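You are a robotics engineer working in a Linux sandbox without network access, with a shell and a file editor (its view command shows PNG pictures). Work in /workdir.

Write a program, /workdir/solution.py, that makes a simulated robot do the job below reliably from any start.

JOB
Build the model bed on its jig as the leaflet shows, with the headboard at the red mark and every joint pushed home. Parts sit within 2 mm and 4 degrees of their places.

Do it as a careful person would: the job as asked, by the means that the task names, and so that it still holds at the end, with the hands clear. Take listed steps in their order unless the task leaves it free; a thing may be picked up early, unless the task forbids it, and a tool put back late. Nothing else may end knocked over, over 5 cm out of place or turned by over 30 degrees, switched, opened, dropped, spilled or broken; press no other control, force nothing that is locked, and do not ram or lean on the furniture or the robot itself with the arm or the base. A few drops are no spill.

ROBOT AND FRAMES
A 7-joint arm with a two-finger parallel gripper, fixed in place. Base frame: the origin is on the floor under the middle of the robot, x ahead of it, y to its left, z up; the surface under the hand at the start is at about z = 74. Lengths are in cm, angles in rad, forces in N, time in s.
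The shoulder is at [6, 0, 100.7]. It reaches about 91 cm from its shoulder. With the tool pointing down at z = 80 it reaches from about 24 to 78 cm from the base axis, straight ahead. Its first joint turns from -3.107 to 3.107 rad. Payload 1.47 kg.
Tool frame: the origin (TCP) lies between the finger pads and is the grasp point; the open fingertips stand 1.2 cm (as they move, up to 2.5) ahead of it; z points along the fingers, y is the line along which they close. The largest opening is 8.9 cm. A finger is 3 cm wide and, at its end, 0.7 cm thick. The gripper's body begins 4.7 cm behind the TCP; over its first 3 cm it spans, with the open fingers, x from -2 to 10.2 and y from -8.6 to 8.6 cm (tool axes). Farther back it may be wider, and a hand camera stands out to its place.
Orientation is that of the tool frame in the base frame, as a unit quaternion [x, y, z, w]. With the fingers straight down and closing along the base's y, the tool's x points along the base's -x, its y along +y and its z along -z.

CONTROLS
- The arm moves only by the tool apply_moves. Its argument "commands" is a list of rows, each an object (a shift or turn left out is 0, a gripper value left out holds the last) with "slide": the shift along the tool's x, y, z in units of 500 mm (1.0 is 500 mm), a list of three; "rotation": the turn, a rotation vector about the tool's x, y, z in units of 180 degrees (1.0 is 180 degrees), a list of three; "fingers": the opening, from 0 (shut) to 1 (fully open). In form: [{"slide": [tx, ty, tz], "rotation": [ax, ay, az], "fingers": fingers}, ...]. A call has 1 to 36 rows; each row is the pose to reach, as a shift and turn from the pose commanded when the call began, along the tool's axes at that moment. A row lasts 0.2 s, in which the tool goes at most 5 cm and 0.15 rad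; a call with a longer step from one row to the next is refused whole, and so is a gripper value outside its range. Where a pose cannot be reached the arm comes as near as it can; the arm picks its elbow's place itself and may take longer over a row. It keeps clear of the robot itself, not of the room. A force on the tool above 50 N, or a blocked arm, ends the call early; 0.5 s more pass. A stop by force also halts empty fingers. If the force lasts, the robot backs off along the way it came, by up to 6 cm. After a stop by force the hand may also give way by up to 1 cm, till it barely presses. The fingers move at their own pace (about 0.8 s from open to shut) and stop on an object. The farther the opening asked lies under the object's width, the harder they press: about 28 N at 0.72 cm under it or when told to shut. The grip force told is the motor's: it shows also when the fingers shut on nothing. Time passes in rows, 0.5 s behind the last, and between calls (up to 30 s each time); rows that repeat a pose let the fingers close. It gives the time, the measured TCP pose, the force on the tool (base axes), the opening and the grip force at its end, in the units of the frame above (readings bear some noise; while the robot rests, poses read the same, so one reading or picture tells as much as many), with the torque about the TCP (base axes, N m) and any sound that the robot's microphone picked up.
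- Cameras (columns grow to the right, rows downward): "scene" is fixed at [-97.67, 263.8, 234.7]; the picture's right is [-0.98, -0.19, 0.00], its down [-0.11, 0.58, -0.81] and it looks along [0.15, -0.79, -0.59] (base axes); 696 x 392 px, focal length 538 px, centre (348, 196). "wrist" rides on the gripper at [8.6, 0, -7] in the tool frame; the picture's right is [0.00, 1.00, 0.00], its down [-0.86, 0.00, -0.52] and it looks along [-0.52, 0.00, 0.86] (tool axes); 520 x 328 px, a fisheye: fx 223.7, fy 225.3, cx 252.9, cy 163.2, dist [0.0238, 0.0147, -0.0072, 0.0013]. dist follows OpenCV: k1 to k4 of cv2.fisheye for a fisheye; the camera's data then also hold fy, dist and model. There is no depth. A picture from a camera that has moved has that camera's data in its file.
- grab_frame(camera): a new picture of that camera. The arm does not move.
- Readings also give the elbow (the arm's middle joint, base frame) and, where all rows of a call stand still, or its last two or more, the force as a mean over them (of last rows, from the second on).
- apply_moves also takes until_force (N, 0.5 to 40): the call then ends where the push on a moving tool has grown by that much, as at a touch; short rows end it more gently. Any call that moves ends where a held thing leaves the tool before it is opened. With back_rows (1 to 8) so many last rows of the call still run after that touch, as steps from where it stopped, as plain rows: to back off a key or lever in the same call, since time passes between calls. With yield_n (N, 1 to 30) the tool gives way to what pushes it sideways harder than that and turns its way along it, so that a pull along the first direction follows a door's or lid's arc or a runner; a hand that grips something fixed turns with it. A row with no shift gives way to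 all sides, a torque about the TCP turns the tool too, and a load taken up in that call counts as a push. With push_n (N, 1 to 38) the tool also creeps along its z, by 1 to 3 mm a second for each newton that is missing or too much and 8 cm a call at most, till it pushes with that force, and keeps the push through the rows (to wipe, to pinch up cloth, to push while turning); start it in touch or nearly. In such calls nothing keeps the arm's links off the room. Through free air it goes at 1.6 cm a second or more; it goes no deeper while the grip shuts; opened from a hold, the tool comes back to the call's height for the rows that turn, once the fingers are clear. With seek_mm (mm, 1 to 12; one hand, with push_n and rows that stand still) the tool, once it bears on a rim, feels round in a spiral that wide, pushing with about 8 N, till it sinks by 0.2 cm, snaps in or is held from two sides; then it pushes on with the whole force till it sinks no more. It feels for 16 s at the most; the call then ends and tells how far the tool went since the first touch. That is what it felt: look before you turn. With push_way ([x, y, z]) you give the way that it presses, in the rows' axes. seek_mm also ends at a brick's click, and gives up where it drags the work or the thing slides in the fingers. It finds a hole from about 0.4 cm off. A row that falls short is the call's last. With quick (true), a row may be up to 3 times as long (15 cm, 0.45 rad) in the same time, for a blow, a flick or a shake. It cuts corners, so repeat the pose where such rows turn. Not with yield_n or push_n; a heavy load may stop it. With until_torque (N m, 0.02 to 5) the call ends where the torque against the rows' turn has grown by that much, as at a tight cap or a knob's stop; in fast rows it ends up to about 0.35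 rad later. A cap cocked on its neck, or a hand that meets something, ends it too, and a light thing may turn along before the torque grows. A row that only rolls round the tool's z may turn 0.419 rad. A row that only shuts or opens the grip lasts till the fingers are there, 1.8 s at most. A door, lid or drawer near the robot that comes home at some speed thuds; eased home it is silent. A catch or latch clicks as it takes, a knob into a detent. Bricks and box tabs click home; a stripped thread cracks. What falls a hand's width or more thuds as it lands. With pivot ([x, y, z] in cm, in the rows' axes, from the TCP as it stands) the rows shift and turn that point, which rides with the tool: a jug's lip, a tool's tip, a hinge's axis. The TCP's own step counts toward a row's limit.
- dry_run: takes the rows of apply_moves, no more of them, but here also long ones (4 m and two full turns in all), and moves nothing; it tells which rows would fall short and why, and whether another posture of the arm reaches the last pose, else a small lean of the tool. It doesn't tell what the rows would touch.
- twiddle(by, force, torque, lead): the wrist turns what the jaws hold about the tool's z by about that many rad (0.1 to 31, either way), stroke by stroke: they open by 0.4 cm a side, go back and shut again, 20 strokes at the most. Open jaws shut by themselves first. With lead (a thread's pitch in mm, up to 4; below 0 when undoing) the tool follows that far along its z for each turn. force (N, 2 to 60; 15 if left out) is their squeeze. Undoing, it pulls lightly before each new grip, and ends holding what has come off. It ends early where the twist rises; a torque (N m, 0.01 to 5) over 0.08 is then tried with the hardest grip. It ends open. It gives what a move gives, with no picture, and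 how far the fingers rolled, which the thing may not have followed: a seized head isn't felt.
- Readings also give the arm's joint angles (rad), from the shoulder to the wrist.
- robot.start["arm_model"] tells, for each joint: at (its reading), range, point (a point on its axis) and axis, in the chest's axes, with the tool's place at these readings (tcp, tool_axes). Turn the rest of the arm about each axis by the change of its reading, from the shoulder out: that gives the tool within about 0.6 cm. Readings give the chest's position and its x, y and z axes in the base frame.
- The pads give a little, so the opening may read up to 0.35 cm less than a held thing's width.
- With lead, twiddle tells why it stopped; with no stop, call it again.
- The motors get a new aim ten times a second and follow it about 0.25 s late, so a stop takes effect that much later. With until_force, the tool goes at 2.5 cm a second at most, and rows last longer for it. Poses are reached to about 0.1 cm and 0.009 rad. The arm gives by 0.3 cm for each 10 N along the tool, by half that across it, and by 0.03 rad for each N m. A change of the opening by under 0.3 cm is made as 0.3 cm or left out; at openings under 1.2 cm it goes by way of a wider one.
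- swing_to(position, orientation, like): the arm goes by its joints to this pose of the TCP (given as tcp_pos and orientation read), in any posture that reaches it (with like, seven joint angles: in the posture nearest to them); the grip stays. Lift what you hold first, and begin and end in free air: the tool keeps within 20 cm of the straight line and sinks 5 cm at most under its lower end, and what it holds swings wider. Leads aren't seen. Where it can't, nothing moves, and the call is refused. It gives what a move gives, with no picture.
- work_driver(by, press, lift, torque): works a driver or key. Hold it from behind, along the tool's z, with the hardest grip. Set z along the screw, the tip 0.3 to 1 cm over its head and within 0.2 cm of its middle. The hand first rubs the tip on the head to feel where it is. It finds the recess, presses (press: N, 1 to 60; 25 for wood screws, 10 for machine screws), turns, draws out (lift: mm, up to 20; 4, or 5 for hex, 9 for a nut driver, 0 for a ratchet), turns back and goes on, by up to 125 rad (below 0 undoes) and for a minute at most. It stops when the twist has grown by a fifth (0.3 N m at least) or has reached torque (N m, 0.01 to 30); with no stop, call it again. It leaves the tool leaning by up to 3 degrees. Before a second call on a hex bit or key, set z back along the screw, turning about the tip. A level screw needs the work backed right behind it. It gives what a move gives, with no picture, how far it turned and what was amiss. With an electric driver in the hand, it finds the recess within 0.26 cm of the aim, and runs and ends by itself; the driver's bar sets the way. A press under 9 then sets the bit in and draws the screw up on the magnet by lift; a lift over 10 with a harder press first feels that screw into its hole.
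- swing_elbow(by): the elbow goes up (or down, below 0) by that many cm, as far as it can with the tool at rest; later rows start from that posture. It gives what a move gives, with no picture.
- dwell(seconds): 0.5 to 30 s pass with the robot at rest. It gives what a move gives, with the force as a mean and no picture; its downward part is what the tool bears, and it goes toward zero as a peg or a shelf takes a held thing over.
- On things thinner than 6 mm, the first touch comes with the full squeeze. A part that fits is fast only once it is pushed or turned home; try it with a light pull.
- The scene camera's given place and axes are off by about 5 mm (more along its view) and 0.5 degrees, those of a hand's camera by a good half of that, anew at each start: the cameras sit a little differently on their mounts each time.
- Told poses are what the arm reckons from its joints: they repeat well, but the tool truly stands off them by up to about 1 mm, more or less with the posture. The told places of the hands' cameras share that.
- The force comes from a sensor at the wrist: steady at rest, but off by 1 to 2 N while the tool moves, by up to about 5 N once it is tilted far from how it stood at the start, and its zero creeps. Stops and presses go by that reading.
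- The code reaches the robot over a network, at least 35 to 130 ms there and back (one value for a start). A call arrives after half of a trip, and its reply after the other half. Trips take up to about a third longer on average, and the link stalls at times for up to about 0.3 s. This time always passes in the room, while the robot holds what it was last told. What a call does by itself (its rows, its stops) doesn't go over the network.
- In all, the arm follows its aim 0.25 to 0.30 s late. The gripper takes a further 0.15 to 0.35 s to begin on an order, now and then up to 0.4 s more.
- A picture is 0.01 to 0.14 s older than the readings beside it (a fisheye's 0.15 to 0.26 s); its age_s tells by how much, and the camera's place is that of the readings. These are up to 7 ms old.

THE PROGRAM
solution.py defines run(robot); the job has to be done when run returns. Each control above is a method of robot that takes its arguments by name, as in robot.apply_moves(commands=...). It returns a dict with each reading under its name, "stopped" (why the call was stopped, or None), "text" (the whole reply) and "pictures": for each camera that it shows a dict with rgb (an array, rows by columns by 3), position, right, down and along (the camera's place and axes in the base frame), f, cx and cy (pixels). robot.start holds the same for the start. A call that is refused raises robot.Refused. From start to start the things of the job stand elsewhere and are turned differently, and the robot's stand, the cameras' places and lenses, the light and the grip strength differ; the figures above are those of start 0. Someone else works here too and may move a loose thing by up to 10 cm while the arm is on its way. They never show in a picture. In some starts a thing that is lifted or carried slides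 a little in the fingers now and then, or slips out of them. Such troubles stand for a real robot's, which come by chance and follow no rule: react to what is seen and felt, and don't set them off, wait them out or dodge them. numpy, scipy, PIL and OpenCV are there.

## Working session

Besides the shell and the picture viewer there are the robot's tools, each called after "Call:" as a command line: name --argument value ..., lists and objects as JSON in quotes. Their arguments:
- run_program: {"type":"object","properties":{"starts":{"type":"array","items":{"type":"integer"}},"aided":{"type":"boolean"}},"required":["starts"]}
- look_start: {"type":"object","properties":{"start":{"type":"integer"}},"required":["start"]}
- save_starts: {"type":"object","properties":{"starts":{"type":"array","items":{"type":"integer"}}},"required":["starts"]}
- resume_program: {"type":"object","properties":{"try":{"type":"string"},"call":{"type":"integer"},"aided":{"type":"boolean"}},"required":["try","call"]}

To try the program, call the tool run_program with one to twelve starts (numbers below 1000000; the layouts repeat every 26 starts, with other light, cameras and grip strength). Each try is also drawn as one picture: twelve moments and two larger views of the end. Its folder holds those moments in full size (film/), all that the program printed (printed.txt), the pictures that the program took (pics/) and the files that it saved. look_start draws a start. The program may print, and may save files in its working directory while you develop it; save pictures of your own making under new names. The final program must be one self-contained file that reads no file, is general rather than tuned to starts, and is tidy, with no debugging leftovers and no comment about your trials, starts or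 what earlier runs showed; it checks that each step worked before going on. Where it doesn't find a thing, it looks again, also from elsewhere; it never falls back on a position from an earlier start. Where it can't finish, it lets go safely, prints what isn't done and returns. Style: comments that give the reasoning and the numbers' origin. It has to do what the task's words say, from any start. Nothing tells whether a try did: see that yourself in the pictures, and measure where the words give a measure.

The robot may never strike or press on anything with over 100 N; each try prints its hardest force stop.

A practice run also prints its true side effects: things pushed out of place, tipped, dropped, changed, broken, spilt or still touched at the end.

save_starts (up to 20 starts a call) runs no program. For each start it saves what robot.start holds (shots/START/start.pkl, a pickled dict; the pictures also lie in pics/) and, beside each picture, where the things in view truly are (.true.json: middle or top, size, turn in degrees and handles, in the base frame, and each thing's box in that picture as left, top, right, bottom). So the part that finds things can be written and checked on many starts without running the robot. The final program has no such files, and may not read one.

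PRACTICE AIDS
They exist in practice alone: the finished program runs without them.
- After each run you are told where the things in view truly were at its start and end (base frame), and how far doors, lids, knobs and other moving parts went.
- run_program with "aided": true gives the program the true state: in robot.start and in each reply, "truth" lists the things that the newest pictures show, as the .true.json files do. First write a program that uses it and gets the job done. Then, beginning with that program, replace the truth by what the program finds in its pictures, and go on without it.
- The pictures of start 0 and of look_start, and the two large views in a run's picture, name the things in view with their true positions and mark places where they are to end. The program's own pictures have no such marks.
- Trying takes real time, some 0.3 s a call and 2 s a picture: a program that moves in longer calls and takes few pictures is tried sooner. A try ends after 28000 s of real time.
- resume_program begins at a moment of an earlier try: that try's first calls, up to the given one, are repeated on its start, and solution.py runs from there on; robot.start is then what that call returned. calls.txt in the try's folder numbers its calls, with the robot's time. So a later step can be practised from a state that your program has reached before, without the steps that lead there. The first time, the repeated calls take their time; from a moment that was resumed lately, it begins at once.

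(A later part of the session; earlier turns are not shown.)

```bash
cd /workdir; cat dev/src/35_find.py dev/src/37_space.py
```

```text
# ----------------------------------------------------------------------------------------------
# Finding things: a plan of the bench suggests places, and the edges in the pictures decide
# ----------------------------------------------------------------------------------------------

BENCH_AREA = (20, -60), (96, 80)    # all of the bench that the arm can reach


def tints(rgb):
    """Redness, yellowness and lightness as logarithms: light and colour cast only add to them."""
    red, green, blue = np.moveaxis(np.log(rgb + 8), -1, 0)
    return np.stack([red - green, green - blue, green], -1)


class Plan:
    """The views redrawn as one picture from straight above, on a level plane. What the known
    things hide is left out."""

    CELL = 0.2

    def __init__(self, views, low, high, height, known=()):
        self.low, self.height = np.array(low, float), height
        x, y = np.meshgrid(*(np.arange(a, b, self.CELL) for a, b in zip(low, high)))
        grid = np.stack([x, y, np.full_like(x, height)], -1)
        total, weights, least_red = 0, 1e-12, np.full(x.shape, 9.0)
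        for view in views:
            sight = view.pose[:3, 3] - grid
            steep = unit(sight)[..., 2]
            pixels = view.pixels(grid)
            usable = view.shows(pixels, known) & (steep > 0.55)
            tint = tints(view.colours(pixels))
            weight = usable * steep ** 8
            total, weights = total + tint * weight[..., None], weights + weight
            least_red = np.where(usable, np.minimum(least_red, tint[..., 0]), least_red)
        self.seen = least_red < 9
        mean = total / weights[..., None]
        self.bare = np.median(mean[self.seen], axis=0)
        self.tint = np.where(self.seen[..., None], mean - self.bare, 0).astype(np.float32)
        self.unexplained = self.seen.astype(np.uint8)
        # A cell that looks red from every side lies in a part, not behind one.
        self.red = np.where(self.seen, least_red - self.bare[0], 0).astype(np.float32)

    def wood(self, wood):
        """About 1 on that wood and 0 on the bench. The limits lie half way between the woods'
        tints: redness 0.3 and more for cherry, 0.15 for the dark plank and 1 for the mark."""
        redness, yellowness, lightness = np.moveaxis(self.tint, -1, 0)
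        if wood == "mark":
            return np.clip((redness - 0.55) / 0.3, 0, 1)
        if wood == "cherry":
            return np.clip((self.red - 0.05) / 0.2, 0, 1)
        if wood == "dark":
            return np.clip(self.red / 0.1, 0, 1) * np.clip(-lightness / 0.4 - 1, 0, 1)
        # Pale wood is only a little lighter than the bench, so it is told from what lies round it.
        ridge = cv2.morphologyEx(cv2.blur(lightness + 1.5 * yellowness, (3, 3)), cv2.MORPH_TOPHAT, np.ones((13, 13)))
        return np.clip((ridge - 0.04) / 0.2, 0, 1) * (self.red < 0.1)

    def erase(self, thing):
        outline = np.round((thing.corners()[:, :2] - self.low) / self.CELL).astype(np.int32)
        cv2.fillConvexPoly(self.unexplained, cv2.convexHull(outline), 0)

    def bars(self, wood, length, width, count):
        """The best places for a bar of that wood and size, as (score, x, y, yaw)."""
        image = (self.wood(wood) * cv2.erode(self.unexplained, np.ones((3, 3)))).astype(np.float32)
        image = cv2.morphologyEx(image, cv2.MORPH_TOPHAT, np.ones((35, 35)))    # no part is 7 cm wide
        side = int(np.hypot(*image.shape))
        half_length, half_width = length / 2 / self.CELL, width / 2 / self.CELL

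        def mean(picture, along, across, at=(0, 0)):
            box = cv2.blur(picture, (int(along) | 1, int(across) | 1))
            return [np.roll(box, (round(k * at[1]), round(k * at[0])), (0, 1)) for k in (-1, 1)]

        best, yaws = np.zeros(image.shape, np.float32), np.zeros(image.shape)
        # From one yaw to the next, the bar's ends move by half a centimetre.
        for yaw in np.arange(0, np.pi, min(1 / length, 0.15)):
            warp = cv2.getRotationMatrix2D(np.array(image.shape[::-1]) / 2, np.degrees(yaw), 1)
            warp[:, 2] += (side - np.array(image.shape[::-1])) / 2
            level = cv2.warpAffine(image, warp, (side, side))
            inner = mean(level, 2 * half_length - 2, 2 * half_width - 2)[0]
            flanks = mean(level, 2 * half_length, 3, (0, half_width + 3))
            tips = mean(level, 7, 2 * half_width - 2, (half_length - 5, 0))
            beyond = mean(level, 3, 2 * half_width - 2, (half_length + 3, 0))
            score = (inner - np.maximum(*flanks) / 2 - np.minimum(*flanks) / 2) / 2 + (sum(tips) - sum(beyond)) / 4
            score = np.minimum(score, 1.5 * (inner - np.minimum(*flanks)))
            score = cv2.warpAffine(score, warp, image.shape[::-1], flags=cv2.WARP_INVERSE_MAP | cv2.INTER_LINEAR)
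            yaws[score > best] = yaw
            best = np.maximum(best, score)
        peaks = np.argwhere((best > 0.2) & (best == cv2.dilate(best, np.ones((9, 9)))))
        found = [(best[r, c], *(self.low + self.CELL * np.array([c, r])), yaws[r, c]) for r, c in peaks]
        return sorted(found, reverse=True)[:count]


def rests(kind, any_way=False):
    """The ways a part can lie with its longer side along x: as the kit is laid out, or on any face."""
    shape = SHAPES[kind]
    return [attitude for attitude in shape.attitudes if shape.extent(attitude)[0] >= shape.extent(attitude)[1]
            and (any_way or (abs(attitude[2, 0]) if kind == "post" else attitude[2, 2]) == 1)]


def nearest_views(views, thing, count):
    """The views that show most of the thing, largest."""
    points = carry(thing.pose, thing.shape.points[::7])

    def worth(view):
        return (view.shows(view.pixels(points)) / ((points - view.pose[:3, 3]) ** 2).sum(1)).sum()
    return sorted(views, key=worth, reverse=True)[:count]


def evidence(views, thing, scene):
    """How many of the thing's edge points lie on an edge in the views, and how many should:
    each for the edges that run along the part in the picture and for those that run across it,
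    which alone show a lengthwise shift. Points that crowd closer than 2 pixels count for less."""
    found, expected = np.zeros(2), np.zeros(2)
    for view in views:
        points, tangents = sightings(view, thing, scene)
        if len(points):
            _, offset, clarity = view.edges(points, tangents, 2)
            edge, axis = (view.pixels(points + Shape.SPACING * way) - view.pixels(points) for way in (tangents, thing.lengthwise))
            across = (np.abs((unit(edge) * unit(axis)).sum(1)) < 0.87).astype(int)
            weight = np.minimum(np.linalg.norm(edge, axis=1) / 2, 1)
            found += np.bincount(across, weight * np.sqrt(clarity) * np.exp(-0.5 * (offset / 0.7) ** 2), 2)
            expected += np.bincount(across, weight, 2)
    return found, expected


def merit(views, thing, scene):
    """The evidence beyond chance: a wrong guess meets some edge about three times in ten."""
    found, expected = evidence(views, thing, scene)
    return (found - 0.3 * expected).sum()


def borne_out(views, thing, scene):
    """A right pose meets 70 to 95 in a hundred of its edges, fewer of the short ones across."""
    found, expected = evidence(views, thing, scene)
    return found.sum() > 0.5 * expected.sum() + 5 and found[1] >= 0.35 * expected[1] - 1


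def plain_to_see(views, thing, scene):
    """A fallen part may lie in so many ways that some wrong guess meets six in ten of its edges,
    most easily from afar. The right one meets two thirds or more."""
    found, expected = (count.sum() for count in evidence(views, thing, scene))
    return found > 0.62 * expected > 120 and borne_out(views, thing, scene)


def gone(views, thing, scene):
    """Whether the views show the thing's place well, and no more of its edges than chance would."""
    found, expected = evidence(views, thing, scene)
    return expected.sum() > 100 and found.sum() < 0.38 * expected.sum()


def right_wood(views, thing, scene, bare):
    """Whether the thing's own wood shows at its place; the planks differ in nothing else. Against
    the bare bench, redness and yellowness add up to about 0.27 for the dark one, 0.5 for cherry
    and -0.12 for paper."""
    shape, others = thing.shape, [other for other in scene if other is not thing]
    core = carry(thing.pose, shape.core[::5])
    seen = [tints(view.colours(view.pixels(core[None])))[0, view.visible(core, others)] for view in views]
    redness, yellowness, _ = np.median(np.vstack(seen + [bare]), axis=0) - bare
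    if "plank" in thing.kind and (redness + yellowness < 0.39) != (shape.wood == "dark"):
        return False
    return (redness < 0.1) == (shape.wood == "pale") and redness + yellowness > -0.06


def refine(views, thing, scene, give, anchor=None):
    """Fit one thing, also trying shifts along its length that are too long for a fit to catch."""
    fit(views, [Body([thing], give, anchor)], scene, (8, 6, 4, 3, 2))
    start, scores = thing.pose, {}
    way = thing.lengthwise * (1, 1, give[2] > 0.05)     # never into the bench that it stands on
    for slide in np.arange(-12, 13) * 0.125:
        thing.pose = shift(*(slide * way)) @ start
        found, expected = evidence(views, thing, scene)
        # Long edges fit wherever the part is put, so for them it is the misses that tell.
        scores[slide] = (found - (0.8, 0.3) * expected).sum() - abs(slide)
    thing.pose = shift(*(max(scores, key=scores.get) * way)) @ start
    fit(views, [Body([thing], give, anchor)], scene, (3, 2, 2))


LYING = (1, 1, 0.01, 0.001, 0.001, 0.1)     # the give of a part that lies on something level


def overlap(part, other):
    """Whether a part would run into another thing by more than a fit can be off."""
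    return other.shape.solid(carry(inverse(other.pose) @ part.pose, part.shape.core)).any()


def search(views, plan, floor, wanted, scene, any_way=False):
    """Find the wanted kinds of part (a list, with repeats) lying at the height of floor, among
    the known things of the scene. The best borne out are taken first; their marks are then wiped
    off the plan, so that fainter ones come up in the next pass."""
    wanted, found, tried = list(wanted), [], {}
    for thing in scene:
        if thing.corners()[:, 2].max() > floor + 0.3:
            plan.erase(thing)
    for extra in (2, 4, 8, 12):
        for kind in sorted(set(wanted)):
            shape = SHAPES[kind]
            for number, attitude in enumerate(rests(kind, any_way)):
                length, width, height = shape.extent(attitude)
                for _, x, y, yaw in plan.bars(shape.wood, length, width, wanted.count(kind) + extra):
                    key = kind, number, round(x, 1), round(y, 1)
                    if key not in tried:
                        thing = Thing(kind, shift(x, y, floor + height / 2) @ turn(z=yaw) @ attitude)
                        near = nearest_views(views, thing, 6)
                        around = [thing] + [t for t in scene + found if t.distance(thing.centre) < 20]
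                        fit(near, [Body([thing], LYING)], around, (6, 5, 4, 3, 2, 2))
                        good = borne_out(near, thing, around) and right_wood(near, thing, around, plan.bare)
                        tried[key] = thing, merit(near, thing, around), good
        for thing, _, good in sorted(tried.values(), key=lambda guess: -guess[1]):
            if good and thing.kind in wanted and not any(overlap(thing, other) for other in scene + found):
                wanted.remove(thing.kind)
                found.append(thing)
                plan.erase(thing)
    return found


def find_jig(views, bench):
    """The jig, by its red mark; fitting it also tells the camera's true place on the tool."""
    best, best_merit = None, 0
    for _, x, y, yaw in Plan(views, *BENCH_AREA, bench + SHAPES["jig"].size[2]).bars("mark", 10, 1.6, 3):
        for side in (-1, 1):
            jig = Thing("jig", shift(x, y, bench) @ turn(z=yaw + side * np.pi / 2) @ shift(x=-MARK_X))
            near = nearest_views(views, jig, 8)
            fit(near, [Body([jig], (1, 1, 0.5, 0.001, 0.001, 0.1))], [jig], (12, 10, 8, 6, 5, 4, 3))
            # Till the camera's place is known, the views disagree and the edges fit only loosely.
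            found, expected = evidence(near, jig, [jig])
            if (found - 0.15 * expected).sum() > best_merit:
                best, best_merit = jig, (found - 0.15 * expected).sum()
    return best


# ----------------------------------------------------------------------------------------------
# Finding a fallen part that leans on others: its long edges are located in space first
# ----------------------------------------------------------------------------------------------

class Sketch:
    """The straight edges in a view that no known thing accounts for. They are found in the view
    redrawn as by a pinhole camera that looks straight down, where straight lines stay straight."""

    FOCAL, HALF = 220, 330      # pixels; as sharp as the fisheye, and 56 degrees to each side

    def __init__(self, view, scene):
        self.eye = view.pose[:3, 3]
        pixels = view.pixels(self.eye + self.rays(np.indices((2 * self.HALF,) * 2).T))
        known = np.uint8(~view.shows(pixels))
        known[self.index(self.cells(np.vstack([sightings(view, thing, scene)[0] for thing in scene])))] = 1
        known = cv2.dilate(known, np.ones((5, 5)))
        # Red tells the woods' faces apart, blue tells cherry from the bench.
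        image = np.uint8(70 * np.log(view.colours(pixels) / 8 + 1))
        found = [cv2.createLineSegmentDetector().detect(image[..., channel].copy())[0] for channel in (0, 2)]
        ends = np.vstack([np.zeros((0, 2, 2))] + [some.reshape(-1, 2, 2) for some in found if some is not None])
        fresh = known[self.index(np.linspace(ends[:, 0], ends[:, 1], 12))].mean(0) < 0.7
        ends = ends[fresh & (np.linalg.norm(ends[:, 1] - ends[:, 0], axis=1) > 16)]
        self.ends = self.rays(ends)
        self.lines = cv2.polylines(np.zeros_like(known), list(np.int32(np.round(ends))), False, 1, 2)

    def rays(self, cells):
        return np.insert((cells - self.HALF) / self.FOCAL, 2, -1, axis=-1)

    def cells(self, points):
        sight = points - self.eye
        return self.HALF + self.FOCAL * sight[..., :2] / np.maximum(-sight[..., 2:], 0.1)

    def index(self, cells):
        return tuple(np.moveaxis(np.round(cells).astype(int).clip(0, 2 * self.HALF - 1), -1, 0)[::-1])


def long_edges(views, scene, room, longest, count):
    """The longest unexplained edges above the free bench that most views agree on, each as a
    frame at its middle with x along it. Any two edges from two views define one."""
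    sketches, lines = [Sketch(view, scene) for view in views], []
    for one, two in itertools.permutations(sketches, 2):
        if np.linalg.norm(one.eye - two.eye) > 30:
            continue
        planes = np.cross(two.ends[:, 0], two.ends[:, 1])
        depths = (planes @ (two.eye - one.eye))[:, None, None] / (np.einsum("mk,nek->mne", planes, one.ends) + 1e-9)
        ends = (one.eye + depths[..., None] * one.ends).reshape(-1, 2, 3)
        lines.append(ends[(np.abs(ends[..., 2] - room.bench - 9.7) < 10).all(1)])
    lines = np.vstack(lines)
    middles, lengths = lines.mean(1), np.linalg.norm(lines[:, 1] - lines[:, 0], axis=1)
    samples = np.linspace(lines[:, 0], lines[:, 1], 12)
    agreeing = sum(sketch.lines[sketch.index(sketch.cells(samples))].mean(0) for sketch in sketches)
    scores = (agreeing - 2.2) * np.sqrt(lengths) * (lengths < longest + 0.5) * (middles[:, 2] > room.bench + 0.4)
    # An edge that runs along the surface of something is that of a shadow.
    for thing in scene:
        scores *= thing.distance(samples[::5]).mean(0) > 0.4
    scores *= room.read(cv2.dilate(room.clutter, np.ones((21, 21))), middles) <= room.bench
    for _ in range(count):
        if not (scores > 0).any():
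            return
        best = scores.argmax()
        along = unit(lines[best, 1] - lines[best, 0])
        yield frame(Rotation.align_vectors([along], [(1, 0, 0)])[0].as_matrix(), middles[best])
        scores[np.linalg.norm(np.cross(lines - middles[best], along), axis=2).max(1) < 0.6] = 0


ANY_WAY = (0.4, 0.4, 0.4, 0.1, 0.1, 0.1)    # the give of a part that may lean


def flips(thing):
    """The thing turned over and end for end: its block stays, its pockets change sides."""
    shape = thing.shape
    for attitude in shape.attitudes[1:]:
        if (shape.extent(attitude) == shape.size).all():
            yield Thing(thing.kind, thing.pose @ shift(*shape.centre) @ attitude)


def along_edge(views, kind, edge, scene):
    """The best pose of a part that has this long edge: first its roll round it, then its place along it."""
    shape = SHAPES[kind]

    def worth(thing):
        return merit(views, thing, scene + [thing])

    blocks = {tuple(shape.extent(attitude)): attitude for attitude in shape.attitudes
              if shape.extent(attitude)[0] > shape.size.max() / 2}
    guesses = []
    for attitude, roll in itertools.product(blocks.values(), np.arange(16) * np.pi / 8):
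        guesses.append(Thing(kind, edge @ turn(x=roll) @ shift(0, *shape.extent(attitude)[1:] / 2) @ attitude))
        fit(views, [Body(guesses[-1:], (0.01, 0.1, 0.1, 0.3, 0.02, 0.02), edge)], guesses[-1:], (5, 3, 2))
    slides = [shift(*(by * edge[:3, 0])) for by in np.arange(-shape.size.max() / 2, shape.size.max() / 2, 0.7)]
    guesses = [max((Thing(kind, slide @ guess.pose) for slide in slides), key=worth)
               for guess in sorted(guesses, key=worth)[-2:]]
    guesses += [flip for guess in guesses for flip in flips(guess)]
    for guess in guesses:
        refine(views, guess, scene + [guess], ANY_WAY)
    return max(guesses, key=worth)


def search_space(views, wanted, scene, room, bare):
    """Find the wanted kinds of part however they lie, as long as they rest on something."""
    guesses, found = [], []
    heights = cv2.dilate(room.heights(scene), np.ones((5, 5)))
    for edge in long_edges(views, scene, room, max(SHAPES[kind].size.max() for kind in wanted), 12):
        if any(guess.distance(edge[:3, 3]) < 0.5 for _, guess in guesses):
            continue
        around = [thing for thing in scene if thing.distance(edge[:3, 3]) < 25]
        for kind in sorted(set(wanted)):
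            near = nearest_views(views, Thing(kind, edge), 6)
            guess = along_edge(near, kind, edge, around)
            points = carry(guess.pose, guess.shape.points)
            met, expected = (count.sum() for count in evidence(near, guess, around + [guess]))  #D
            log("   edge", edge[:3, 3], kind, guess.centre, f"{met / (expected + 1):.2f}", evs(near, guess, around + [guess]), right_wood(near, guess, around, bare), [t.kind for t in around if overlap(guess, t)], f"{room.headroom(heights, points):.2f}")  #D
            if (plain_to_see(near, guess, around + [guess]) and right_wood(near, guess, around, bare)
                    and points[:, 2].min() > room.bench - 0.4 and room.headroom(heights, points) < 0.4
                    and not any(overlap(guess, other) for other in around)):
                guesses.append((merit(near, guess, around + [guess]), guess))
    for _, guess in sorted(guesses, key=lambda guess: -guess[0]):
        if (sum(thing.kind == guess.kind for thing in found) < wanted.count(guess.kind)
                and not any(overlap(guess, other) for other in found)):
            found.append(guess)
    return found
```

```bash
cd /workdir; cat dev/src/40_arm.py dev/src/45_room.py dev/src/50_plan.py
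```

```text
# ----------------------------------------------------------------------------------------------
# The arm
# ----------------------------------------------------------------------------------------------

class Trouble(Exception):
    """A step did not go as planned."""


class Kinematics:
    """The arm model of robot.start, for choosing grips and postures that the arm can reach."""

    def __init__(self, start):
        model = start["arm_model"]
        chest = frame(np.array(start["chest axes"], float).T, start["chest position"])
        self.rest, self.range = np.array(model["at"]), np.array(model["range"])
        self.axes = unit(np.array(model["axis"]) @ chest[:3, :3].T)
        self.points = carry(chest, model["point"])
        axes = Rotation.from_matrix(np.array(model["tool_axes"]).T).as_matrix()
        self.tool = chest @ frame(axes, model["tcp"])
        self.shoulder = self.points[1]
        self.length = np.linalg.norm(np.diff(self.points[1::2], axis=0), axis=1).sum()
        self.wrist = carry(inverse(self.tool), self.points[5])

    def forward(self, joints):
        turns = Rotation.from_rotvec(self.axes * (joints - self.rest)[:, None]).as_matrix()
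        pose, axes, points = np.eye(4), [], []
        for rot, axis, point in zip(turns, self.axes, self.points):
            axes.append(pose[:3, :3] @ axis)
            points.append(carry(pose, point))
            pose = pose @ frame(rot, point - rot @ point)
        return pose @ self.tool, np.array(axes), np.array(points)

    def bearing(self, position):
        return np.arctan2(position[..., 1] - self.shoulder[1], position[..., 0] - self.shoulder[0])

    def spare(self, pose):
        """How much farther the arm could stretch. The wrist joint lies on a circle round the tool's z."""
        x, y, z = np.einsum("...ij,...i->j...", pose[..., :3, :3], self.shoulder - pose[..., :3, 3])
        return self.length - np.hypot(np.hypot(x, y) - np.hypot(*self.wrist[:2]), z - self.wrist[2])

    def swivel(self, pose):
        """The tool's yaw, counted from the direction away from the shoulder. Joint 7 is at
        about minus this, so it must never pass through half a turn."""
        return wrap(np.arctan2(pose[..., 0, 1], -pose[..., 1, 1]) - self.bearing(pose[..., :3, 3]))

    def solve(self, pose, joints=None):
        """Joint angles for a tool pose, in the plain elbow-up posture unless others are given
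        to start from; None if there are none."""
        if joints is None:
            joints = [self.bearing(pose[:3, 3]), 0.5, 0, 1.6, 0, 1.0, -self.swivel(pose)]
        joints = np.array(joints, float)
        for _ in range(40):
            now, axes, points = self.forward(joints)
            # 30 cm of shift weigh as much as 1 rad of turn.
            error = np.r_[(pose[:3, 3] - now[:3, 3]) / 30, twist(pose @ inverse(now))[3:]]
            if np.abs(error).max() < 5e-4:
                return joints
            jacobian = np.vstack([np.cross(axes, now[:3, 3] - points).T / 30, axes.T])
            step = jacobian.T @ np.linalg.solve(jacobian @ jacobian.T + 1e-3 * np.eye(6), error)
            step *= min(1, 0.4 / np.abs(step).max())
            joints = np.clip(joints + step, self.range[:, 0] + 0.05, self.range[:, 1] - 0.05)
        return None


class Arm:
    """Moves the tool along straight lines and keeps the newest readings."""

    def __init__(self, robot):
        self.robot = robot
        self.kinematics = Kinematics(robot.start)
        self.read(robot.start)
        self.aim = self.pose.copy()

    def read(self, reply):
        self.reply = reply
        self.pose = frame(Rotation.from_quat(reply["orientation"]).as_matrix(), reply["tcp_pos"])
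        self.force = np.array(reply["contact_force"], float)
        self.opening = reply["grip_width"]
        self.joints = np.array(reply["joint angles"], float)

    def call(self, control, **arguments):
        try:
            self.read(getattr(self.robot, control)(**arguments))
        except self.robot.Refused as refusal:
            raise Trouble(f"the robot refused a move: {refusal}") from refusal

    def follow(self, poses, opening=None, **options):
        """One row for each pose. Returns None, or why the arm stopped on the way."""
        poses = list(poses)
        while poses:
            rows, sent, origin = [], [self.aim], inverse(self.aim)
            while poses and len(rows) < 36:
                step = twist(origin @ poses[0])
                if rows and (np.linalg.norm(step[3:]) > 2.8 or np.linalg.norm(step[:3]) > 140):
                    break
                rows.append({"slide": (step[:3] / 50).tolist(), "rotation": (step[3:] / np.pi).tolist()})
                if opening is not None:
                    rows[-1]["fingers"] = float(np.clip(opening / FULL_OPENING, 0, 1))
                sent.append(poses.pop(0))
            self.call("apply_moves", commands=rows, **options)
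            why = self.reply["stopped"] or ("out of reach" if "out of reach" in self.reply["text"] else None)
            if why:
                self.aim = self.halted(sent)
                return why
            self.aim = sent[-1]
        return None

    def halted(self, sent):
        """After a stop, the pose commanded lies on the rows' line, as far along as the tool got."""
        points = np.array([pose[:3, 3] for pose in sent])
        way = unit(points[-1] - points[0])
        aim = shift(*(way * (way @ (self.pose[:3, 3] - points[0])))) @ sent[0]
        error = twist(inverse(aim) @ self.pose)
        return aim if np.abs(error[:3]).max() < 0.3 and np.abs(error[3:]).max() < 0.02 else self.pose.copy()

    def settle(self):
        """In free air the tool scatters evenly round the pose commanded, which tells where that is."""
        self.aim = self.aim @ untwist(0.5 * twist(inverse(self.aim) @ self.pose))

    def line(self, start, goal, step=4.0):
        """Poses from start to goal, within the limits of a row (5 cm, 0.15 rad). The yaw goes
        the way round that joint 7 allows."""
        kin = self.kinematics
        yaws = [kin.swivel(p) + kin.bearing(p[:3, 3]) for p in (start, goal)]
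        tilts = [turn(z=-yaw) @ frame(p[:3, :3]) for yaw, p in zip(yaws, (start, goal))]
        tilt = twist(inverse(tilts[0]) @ tilts[1])[3:]
        way = goal[:3, 3] - start[:3, 3]
        angle = abs(yaws[1] - yaws[0]) + np.linalg.norm(tilt)
        count = int(np.ceil(max(np.linalg.norm(way) / step, angle / 0.14, 1e-6)))
        return [shift(*(start[:3, 3] + k * way)) @ turn(z=yaws[0] + k * (yaws[1] - yaws[0]))
                @ tilts[0] @ turn(*(k * tilt)) for k in np.arange(1, count + 1) / count]

    def move(self, *goals, step=4.0, rest=0, **options):
        """Go through the goals and stay there for so many rows; returns like follow."""
        poses = [self.aim]
        for goal in goals:
            poses += self.line(poses[-1], goal, step)
        return self.follow(poses[1:] + poses[-1:] * rest, **options)

    def wiggle(self):
        """Under a light push straight down, go once round a circle of 1.2 mm: that eases a part
        down a lead-in, and strains one that is already home by 5 N at most."""
        circle = [shift(0.12 * np.cos(a), 0.12 * np.sin(a)) @ self.aim for a in np.arange(13) * np.pi / 6]
        self.follow([self.aim] * 3 + circle + [self.aim] * 2, push_n=8, push_way=(-self.aim[2, :3]).tolist())
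        self.aim = self.pose.copy()

    def feel_round(self):
        """Under a light push straight down, spiral out by up to 4 mm till what is held sinks."""
        self.call("apply_moves", commands=[{}] * 3, push_n=8, seek_mm=4, push_way=(-self.aim[2, :3]).tolist())
        self.aim = self.pose.copy()

    def twisting(self, poses):
        """How far from its plain posture the arm would come out of these rows. It takes the least
        joint motion for each row, as solve does; near a straight wrist that can twist it up."""
        joints, plain = self.joints, self.kinematics.solve(poses[-1])
        for pose in poses:
            joints = self.kinematics.solve(pose, joints)
            if joints is None:
                return np.inf
        return 0 if plain is None else np.abs(joints - plain).max()

    def swing(self, goal):
        """Go by the joints, into the plain posture."""
        joints = self.kinematics.solve(goal)
        if joints is None:
            raise Trouble("a pose is out of reach")
        self.call("swing_to", position=goal[:3, 3].tolist(), like=joints.tolist(),
                  orientation=Rotation.from_matrix(goal[:3, :3]).as_quat().tolist())
        self.aim = self.pose.copy()


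# ----------------------------------------------------------------------------------------------
# Keeping clear of the room
# ----------------------------------------------------------------------------------------------

@functools.lru_cache(None)
def hand_points(opening, margin):
    """The outside of the hand in the tool frame, thickened by the margin, as points too close for
    a post's prong to pass between. The body is as given, 0.3 cm larger: links (which close in
    with the fingers), housing, camera and flange."""
    # A finger counts as a wedge, from its 0.7 cm end to its hinge 6 cm up and 3.2 cm out.
    x, share, up = lattice((-1.5 - margin, 0, 0), (1.5 + margin, 1, 6.8), 0.4).T
    y = opening / 2 - margin + share * (0.7 + 0.42 * up + 2 * margin)
    fingers = [np.c_[x, side * y, tip_reach(opening) - up] for side in (-1, 1)]
    links = max(5.8, 4.5 + opening / 2)
    body = [((-2.3, -links, -7.7), (2.3, links, -4.4)), ((-4.1, -5.8, -15), (4.1, 5.8, -7.7)),
            ((2.3, -4, -13), (10.7, 4, -4.4)), ((-4.5, -4.5, -20), (4.5, 4.5, -15))]
    # The wrist joint, 4.5 cm thick each way, lies 7.6 cm to any side of the tool's z.
    wrist = [(12 * np.cos(a), 12 * np.sin(a), z) for a in np.arange(0, 6.28, 0.1) for z in (-20, -25, -30)]
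    return np.vstack(fingers + [lattice(np.subtract(low, margin), np.add(high, margin), 0.7) for low, high in body] + [wrist])


class Room:
    """The height of everything on the bench, as a map."""

    CELL = 0.1

    def __init__(self, plan, jig, parts):
        """Starts from what a plan at bench height shows besides the jig and the parts."""
        self.low, self.bench = plan.low, np.float32(plan.height)
        for thing in [jig] + parts:
            plan.erase(thing)
        redness, yellowness, lightness = np.moveaxis(cv2.blur(plan.tint, (3, 3)), -1, 0)
        x = plan.low[0] + plan.CELL * np.arange(plan.seen.shape[1])
        heights = np.zeros(plan.seen.shape, np.float32)
        # Wares such as trays count as 4 cm high (the tray is 3.5). What is dark in front of the parts is the floor.
        wares = (plan.red > 0.15) | ((lightness < -1) & (x > jig.centre[0] - 15))
        for patch in self._patches(wares & (cv2.erode(plan.unexplained, np.ones((7, 7))) > 0), 15, 1):
            heights[patch] = 4
        # Leaflets stand at the back, leaning away at 60 degrees; paper is 0.12 bluer than the bench.
        for patch in self._patches((redness + yellowness < -0.085) & (lightness > -0.15) & (x > jig.centre[0] + 8), 3, 25):
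            front = np.where(patch.any(1), x[patch.argmax(1)], x[-1]).astype(np.float32)
            rise = 1 + 1.9 * (x - cv2.erode(front[:, None], np.ones((21, 1))))
            heights = np.maximum(heights, rise.clip(max=35) * np.maximum.accumulate(patch, axis=1))
        scale = plan.CELL / self.CELL
        heights = cv2.dilate(heights.astype(np.float32), np.ones((3, 3)))
        self.clutter = self.bench + cv2.resize(heights, None, fx=scale, fy=scale, interpolation=cv2.INTER_NEAREST)
        # Between the places where the kit was laid out there is surely bench.
        self.used = self._fill(np.zeros(self.clutter.shape, np.uint8), np.vstack([t.corners() for t in parts]), 1) > 0

    def _fill(self, chart, points, value):
        cells = np.round((points[:, :2] - self.low) / self.CELL).astype(np.int32)
        return cv2.fillConvexPoly(chart, cv2.convexHull(cells), value)

    @staticmethod
    def _patches(mask, speck, gap):
        """The mask as convex patches of 10 square cm or more, specks dropped and gaps bridged (cells)."""
        mask = cv2.morphologyEx(mask.astype(np.uint8), cv2.MORPH_OPEN, np.ones((speck, speck)))
        count, labels = cv2.connectedComponents(cv2.dilate(mask, np.ones((gap, gap))))
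        for label in range(1, count):
            cells = np.argwhere((labels == label) & (mask > 0))[:, ::-1].astype(np.int32)
            if len(cells) * Plan.CELL ** 2 > 10:
                yield cv2.fillConvexPoly(np.zeros_like(mask), cv2.convexHull(cells), 1) > 0

    def heights(self, things):
        heights = self.clutter.copy()
        blocks = [carry(thing.pose, corners(*cell)) for thing in things for cell in thing.shape.cells]
        for block in sorted(blocks, key=lambda block: block[:, 2].max()):
            self._fill(heights, block, block[:, 2].max())
        return np.maximum(heights, self.clutter)

    def read(self, chart, points):
        index = np.round((points[:, :2] - self.low) / self.CELL).astype(int)
        index = np.clip(index, 0, np.array(chart.shape[::-1]) - 1)
        return chart[index[:, 1], index[:, 0]]

    def headroom(self, heights, points):
        """How far the lowest of the points is above whatever is under it."""
        return (points[:, 2] - self.read(heights, points)).min()


# ----------------------------------------------------------------------------------------------
# Choosing grips and paths
# ----------------------------------------------------------------------------------------------

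# part: the part's pose, turned by one of its symmetries; hold: the tool's pose in that frame;
# goal: the lay-by to take the part to, or None for its seat
Grip = collections.namedtuple("Grip", "cost part hold width opening goal")
LOOK_HEIGHT = 7.0       # from this far above its grip, the camera has a part's ends in view
WIDEST = 6.0            # leaves the fingers 1.4 cm a side
STOP_COST = 2.2         # a stop at a lay-by is about as bad as seating a part with a lean of 0.4 rad


@functools.lru_cache(None)
def grip_table(kind):
    """The grips tried on a part, as arrays in its frame: cost, tool pose and width. Leaning the
    tool between the faces, or gripping off centre, brings far places within reach; leaning one
    way to take and the other way to put down turns a part over."""
    shape, rows = SHAPES[kind], []
    for axes in QUARTER_TURNS:
        block = frame(axes, shape.centre)       # x along the pads, y across them, z up
        length, width, height = shape.extent(inverse(block))
        if width > WIDEST:
            continue
        spots = [x for x in np.arange(-9, 10) * 1.5 if x == 0 or abs(x) < length / 2 - 0.9]
        depths = {min(d, height - 0.2) for d in ((3.2, 2.2) if length < 4 else (2.0, 1.5, 1.1, 0.65))}
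        # A slide along the pads shows only on an edge that runs across the top of the part.
        edges = carry(inverse(block), shape.points[np.abs(shape.tangents @ axes[:, 0]) < 0.5])
        marks = edges[edges[:, 2] > height / 2 - 0.01, 0]
        pads = np.stack(np.meshgrid(np.arange(-1.35, 1.5, 0.3), (0.05 - width / 2, width / 2 - 0.05),
                                    tip_reach(width) - np.arange(0.15, 3, 0.3)), -1)
        for lean in np.arange(-6, 8) * 0.15:
            tool = tool_pose((0, 0, 0), 0, lean) @ shift(z=-tip_reach(width))
            for along, depth in itertools.product(spots, depths):
                # The pads' lowest corner goes to the depth, and the middle of their hold on the spot.
                hold = block @ shift(along + 0.9 * np.sin(lean), 0, height / 2 - depth + 1.5 * abs(np.sin(lean))) @ tool
                area = shape.solid(carry(hold, pads)).sum((1, 2)).min() * 0.3 ** 2
                # The picture ends 9.4 cm from an upright tool.
                blind = not ((marks > along - 1) & (marks < along + 9.4 + 8 * lean)).any()
                if area > 0.3:
                    cost = (along / 5) ** 2 + (max(depths) - depth) / 2 + 1.5 * blind + 0.2 / area
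                    rows.append((cost, hold, width))
    return [np.array(column) for column in zip(*rows)]


def turns_needed(shape, pose):
    """How many quarter turns between the fingers it takes to bring a part upright."""
    if max((pose @ symmetry)[2, 2] for symmetry in shape.symmetries) > 0.7:
        return 0
    up = np.abs(pose[2, :3]).argmax()
    return 1 if up < 2 and shape.size[1 - up] <= WIDEST else 2


def way_out(thing, tool):
    """The way up from a grip that keeps to the plane of the pads, and how far along it the
    fingertips are 1 cm clear of the part."""
    way = unit((0, 0, 1) - tool[2, 1] * tool[:3, 1])
    tips = carry(tool, [(-1.5, 0, tip_reach(0)), (1.5, 0, tip_reach(0))])
    return way, (thing.corners() @ way).max() + 1 - (tips @ way).min()


class Planner:
    def __init__(self, arm, room, jig):
        self.arm, self.kinematics, self.room, self.jig = arm, arm.kinematics, room, jig

    def outward(self, pose, by):
        bearing = self.kinematics.bearing(pose[:3, 3])
        return shift(by * np.cos(bearing), by * np.sin(bearing)) @ pose

    def strain(self, tools, rise):
        """The cost of tool poses that are come at from so far above. Upright is best: the push
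        then runs along the fingers. So are a wrist near its middle and an arm not quite stretched."""
        spare = np.minimum(self.kinematics.spare(tools), self.kinematics.spare(shift(z=rise) @ tools))
        tilt, swivel = np.arccos(-tools[..., 2, 2].clip(-1, 1)), np.abs(self.kinematics.swivel(tools))
        cost = 4 * tilt ** 2 + 0.03 * swivel ** 4 + 0.2 * np.maximum(0, 2.5 - spare) ** 2
        return np.where((spare < 0.3) | (tilt > 1.1) | (swivel > 2.6), np.inf, cost)

    def clear(self, heights, tool, opening, margin=0.15):
        return self.room.headroom(heights, carry(tool, hand_points(round(opening, 1), margin))) > 0.05

    def reachable(self, heights, tool):
        """Whether the arm gets there with its forearm, 5 cm thick each way, clear as well. The
        wrist (joint 6) may straighten only where the distance asks for it."""
        joints = self.kinematics.solve(tool)
        if joints is None or joints[5] < (0.2 if self.kinematics.spare(tool) > 12 else -0.4):
            return False
        elbow, wrist = self.kinematics.forward(joints)[2][[3, 5]]
        forearm = np.linspace(elbow, wrist, 8)[:, None] + lattice((-5, -5, -5), (5, 5, 5), 1)
        return self.room.headroom(heights, forearm.reshape(-1, 3)) > 0

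    def grips(self, thing, heights, goals, rise=2, care=1):
        """For each goal that allows one, the easiest grip that takes the thing there. The strain
        at the goal counts care times."""
        costs, holds, widths = grip_table(thing.kind)
        costs = costs + self.strain(thing.pose @ holds, LOOK_HEIGHT)
        costs, holds, widths = (column[costs < np.inf] for column in (costs, holds, widths))
        tools = thing.pose @ holds
        for failed, symmetry in itertools.product(thing.failed_holds, thing.shape.symmetries):
            costs += np.maximum(0, 3 - np.linalg.norm((holds - symmetry @ failed)[:, :3, 3], axis=1) / 2)

        @functools.lru_cache(None)
        def play(k):
            """The most that the fingers can open beyond the part, or 0 if the hand has no room."""
            most = 0
            for spare in (0.5, 0.9, 1.6):
                hand = carry(tools[k], hand_points(round(widths[k] + spare, 1), 0))
                if not self.clear(heights, tools[k], widths[k] + spare) or thing.distance(hand).min() < 0.2:
                    break
                most = spare
            return most if most and self.reachable(heights, tools[k]) else 0

        for goal in goals:
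            ends = np.array([goal @ symmetry @ holds for symmetry in thing.shape.symmetries])
            totals, best = costs + care * self.strain(ends, rise), None
            for s, k in np.argwhere(totals < np.inf)[totals[totals < np.inf].argsort()]:
                if best and best.cost <= totals[s, k]:
                    break
                if not (play(k) and self.clear(heights, ends[s, k], widths[k] + 0.6)):
                    continue
                cost = totals[s, k] + 0.15 / play(k) ** 2
                if (not best or cost < best.cost) and self.reachable(heights, ends[s, k]):
                    symmetry = thing.shape.symmetries[s]
                    best = Grip(cost, thing.pose @ inverse(symmetry), symmetry @ holds[k],
                                widths[k], widths[k] + play(k), goal)
            if best:
                yield best

    def lay_bys(self, shape, heights, most_turns):
        """Free places near the jig to put a part down, those farthest from everything first."""
        free = (heights <= self.room.bench) & self.room.used
        space = cv2.distanceTransform(free.astype(np.uint8), cv2.DIST_L2, 3) * self.room.CELL
        spots = np.array([(x, y, 0) for x in range(-26, 9, 2) for y in range(-28, 29, 2)]) + self.jig.centre
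        places = []
        for attitude, yaw in itertools.product(shape.attitudes, (0, np.pi / 4)):
            if turns_needed(shape, attitude) == most_turns:
                extent = shape.extent(attitude)
                pose = turn(z=yaw) @ attitude
                outline = carry(turn(z=yaw), lattice(-extent / 2 * (1, 1, 0), extent / 2 * (1, 1, 0), 1.5))
                room = self.room.read(space, (spots[:, None] + outline).reshape(-1, 3)).reshape(len(spots), -1).min(1)
                while room.max() > 1.5:
                    x, y, _ = spots[room.argmax()]
                    places.append((room.max(), shift(x, y, self.room.bench + extent[2] / 2) @ pose))
                    room[np.hypot(*(spots[:, :2] - (x, y)).T) < 10] = 0
        return [pose for _, pose in sorted(places, key=lambda place: -place[0])]

    def first_grip(self, thing, heights, step, most_stops=3):
        """The first grip of the easiest way to the step's seat, with the cost of the whole way.
        A part that is far off, or lies the wrong way up, is put down and taken again on the way."""
        best = next(self.grips(thing, heights, [self.jig.pose @ step.seat], step.entry + 2, care=2), None)
        best = best and best._replace(goal=None)
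        for stops in range(1, most_stops + 1):
            if best and best.cost < STOP_COST * stops:
                break
            ways = []
            # The last of three stops is upright and the one before on end; the first only brings it near.
            for grip in self.grips(thing, heights, self.lay_bys(thing.shape, heights, stops - 1)[:32]):
                onward = self.first_grip(Thing(thing.kind, grip.goal), heights, step, stops - 1)
                if onward:
                    ways.append(grip._replace(cost=STOP_COST + grip.cost / 4 + onward.cost))
                if len(ways) == 8 // stops:
                    break
            best = min(ways + [best] * bool(best), key=lambda way: way.cost, default=None)
        return best

    def drag(self, thing, heights):
        """For a part that is out of reach or too close to something: the tool pose that presses
        on it with a corner of the shut fingers, and the way to slide it. None if there is none."""
        shape, up = thing.shape, np.abs(thing.pose[2, :3]).argmax()
        top = thing.centre + thing.pose[:3, up] * np.sign(thing.pose[2, up]) * shape.size[up] / 2
        length = shape.size.max() * (up != shape.size.argmax())
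        presses = [shift(*(top + along * length * thing.lengthwise))
                   @ tool_pose((0, 0, 0), self.kinematics.bearing(top) + yaw, lean) @ shift(1.5, 0, -tip_reach(0))
                   for lean in (0.45, 0.75, 1.05) for along in (0, -0.2, 0.2, -0.4, 0.4)
                   for yaw in (0, -0.6, 0.6, -1.2, 1.2, -1.8, 1.8)]
        presses = [tool for tool in presses if self.strain(tool, 2) < np.inf and self.clear(heights, tool, 0)
                   and self.reachable(heights, tool)]
        core = carry(thing.pose, lattice(shape.low + 0.15, shape.high - 0.15, 0.5))
        places = np.array([place[:3, 3] for place in self.lay_bys(shape, heights, 0)[:8]] or [self.jig.centre])

        def remoteness(point):
            return np.linalg.norm((places - point)[:, :2], axis=1).min()

        ways = []
        heading = np.arctan2(*thing.pose[1::-1, (up + 1) % 3])
        for angle in heading + np.arange(24) * np.pi / 12:
            along = np.array([np.cos(angle), np.sin(angle), 0])
            # With a friction of 0.6 on the bench, a part tips once this ratio passes 0.8.
            tipping = (shape.size[up] * np.abs(along @ thing.pose[:3, :3]) / shape.size).max()
            tools = presses
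            for first, last in itertools.pairwise((0, 1.5, 3, 5, 8, 12, 17)):
                shifts = [shift(*(by * along)) for by in np.arange(last, first, -0.5)]
                there = Thing(thing.kind, shifts[0] @ thing.pose)
                on_bench = self.room.read(self.room.used, there.centre[None]) or along @ (self.jig.centre - top) > 0
                if not on_bench or any(self.room.headroom(heights, carry(step, core)) < -0.2 for step in shifts):
                    break
                tools = [tool for tool in tools if self.strain(shifts[0] @ tool, 2) < np.inf
                         and all(self.clear(heights, step @ tool, 0) for step in shifts[::3])]
                if not tools:
                    break
                grip = next(self.grips(there, heights, [there.pose]), None)
                # If no one drag frees the part, it is at least brought nearer to an open place.
                if grip or remoteness(there.centre) < remoteness(top) - 1:
                    cost = grip.cost + last / 4 if grip else 20 + remoteness(there.centre)
                    ways.append((cost + 30 * max(0, tipping - 0.55), tools[0], last * along))
        return min(ways, key=lambda way: way[0])[1:] if ways else None

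    def within_reach(self, pose):
        for _ in range(60):
            if self.kinematics.spare(pose) > 0.3:
                break
            pose = self.outward(pose, -0.5)
        return pose

    def vantage(self, tool, things):
        """The tool pose, drawn in till it can be reached with the open hand well clear of everything."""
        heights = cv2.dilate(self.room.heights(things), np.ones((41, 41)))
        tool = self.within_reach(tool)
        while self.room.headroom(heights, carry(tool, hand_points(FULL_OPENING, 0))) < 2:
            tool = self.within_reach(shift(z=1) @ self.outward(tool, -0.7))
        return tool

    def path(self, goal, things, body, least):
        """Poses that take the body (points in the tool frame) up, across and down to the goal. The
        way across keeps 2 cm from all things and from the least height, but runs no higher than
        it has to: a part that slips then has only a short way to fall."""
        heights = np.maximum(cv2.dilate(self.room.heights(things), np.ones((31, 31))), least)
        start = self.arm.aim
        straight = [start] + self.arm.line(start, goal, 3)
        bow = np.sin(np.linspace(0, np.pi, len(straight)))

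        def lifted(pose, level):
            return self.within_reach(shift(z=level - pose[2, 3]) @ pose)

        ways = []
        for pull in (0, 8, 16):     # a bow towards the robot leads round what stands at the back
            across = [self.outward(pose, -pull * share) for pose, share in zip(straight, bow)]
            levels = np.full(len(across), min(start[2, 3], goal[2, 3]))
            levels[[0, -1]] = start[2, 3], goal[2, 3]
            # The arm cuts corners by about one row, so a pose needs the room of its neighbours too.
            steps = np.abs(np.subtract.outer(*[np.arange(len(across))] * 2))
            for _ in range(40):
                smooth = (levels - 3 * np.maximum(steps - 1, 0)).max(1)
                poses = [lifted(pose, level) for pose, level in zip(across, smooth)]
                short = np.array([2 - self.room.headroom(heights, carry(pose, body)) for pose in poses])
                if short.max() < 0.01:
                    ways.append((smooth.max() + pull / 2, poses))
                    break
                levels = np.where(short > 0, smooth + np.minimum(short, 2), levels)
        if not ways:
            raise Trouble("no free path")
        poses = min(ways, key=lambda way: way[0])[1]
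        return poses[:1] + poses + poses[-1:] + [goal]
```

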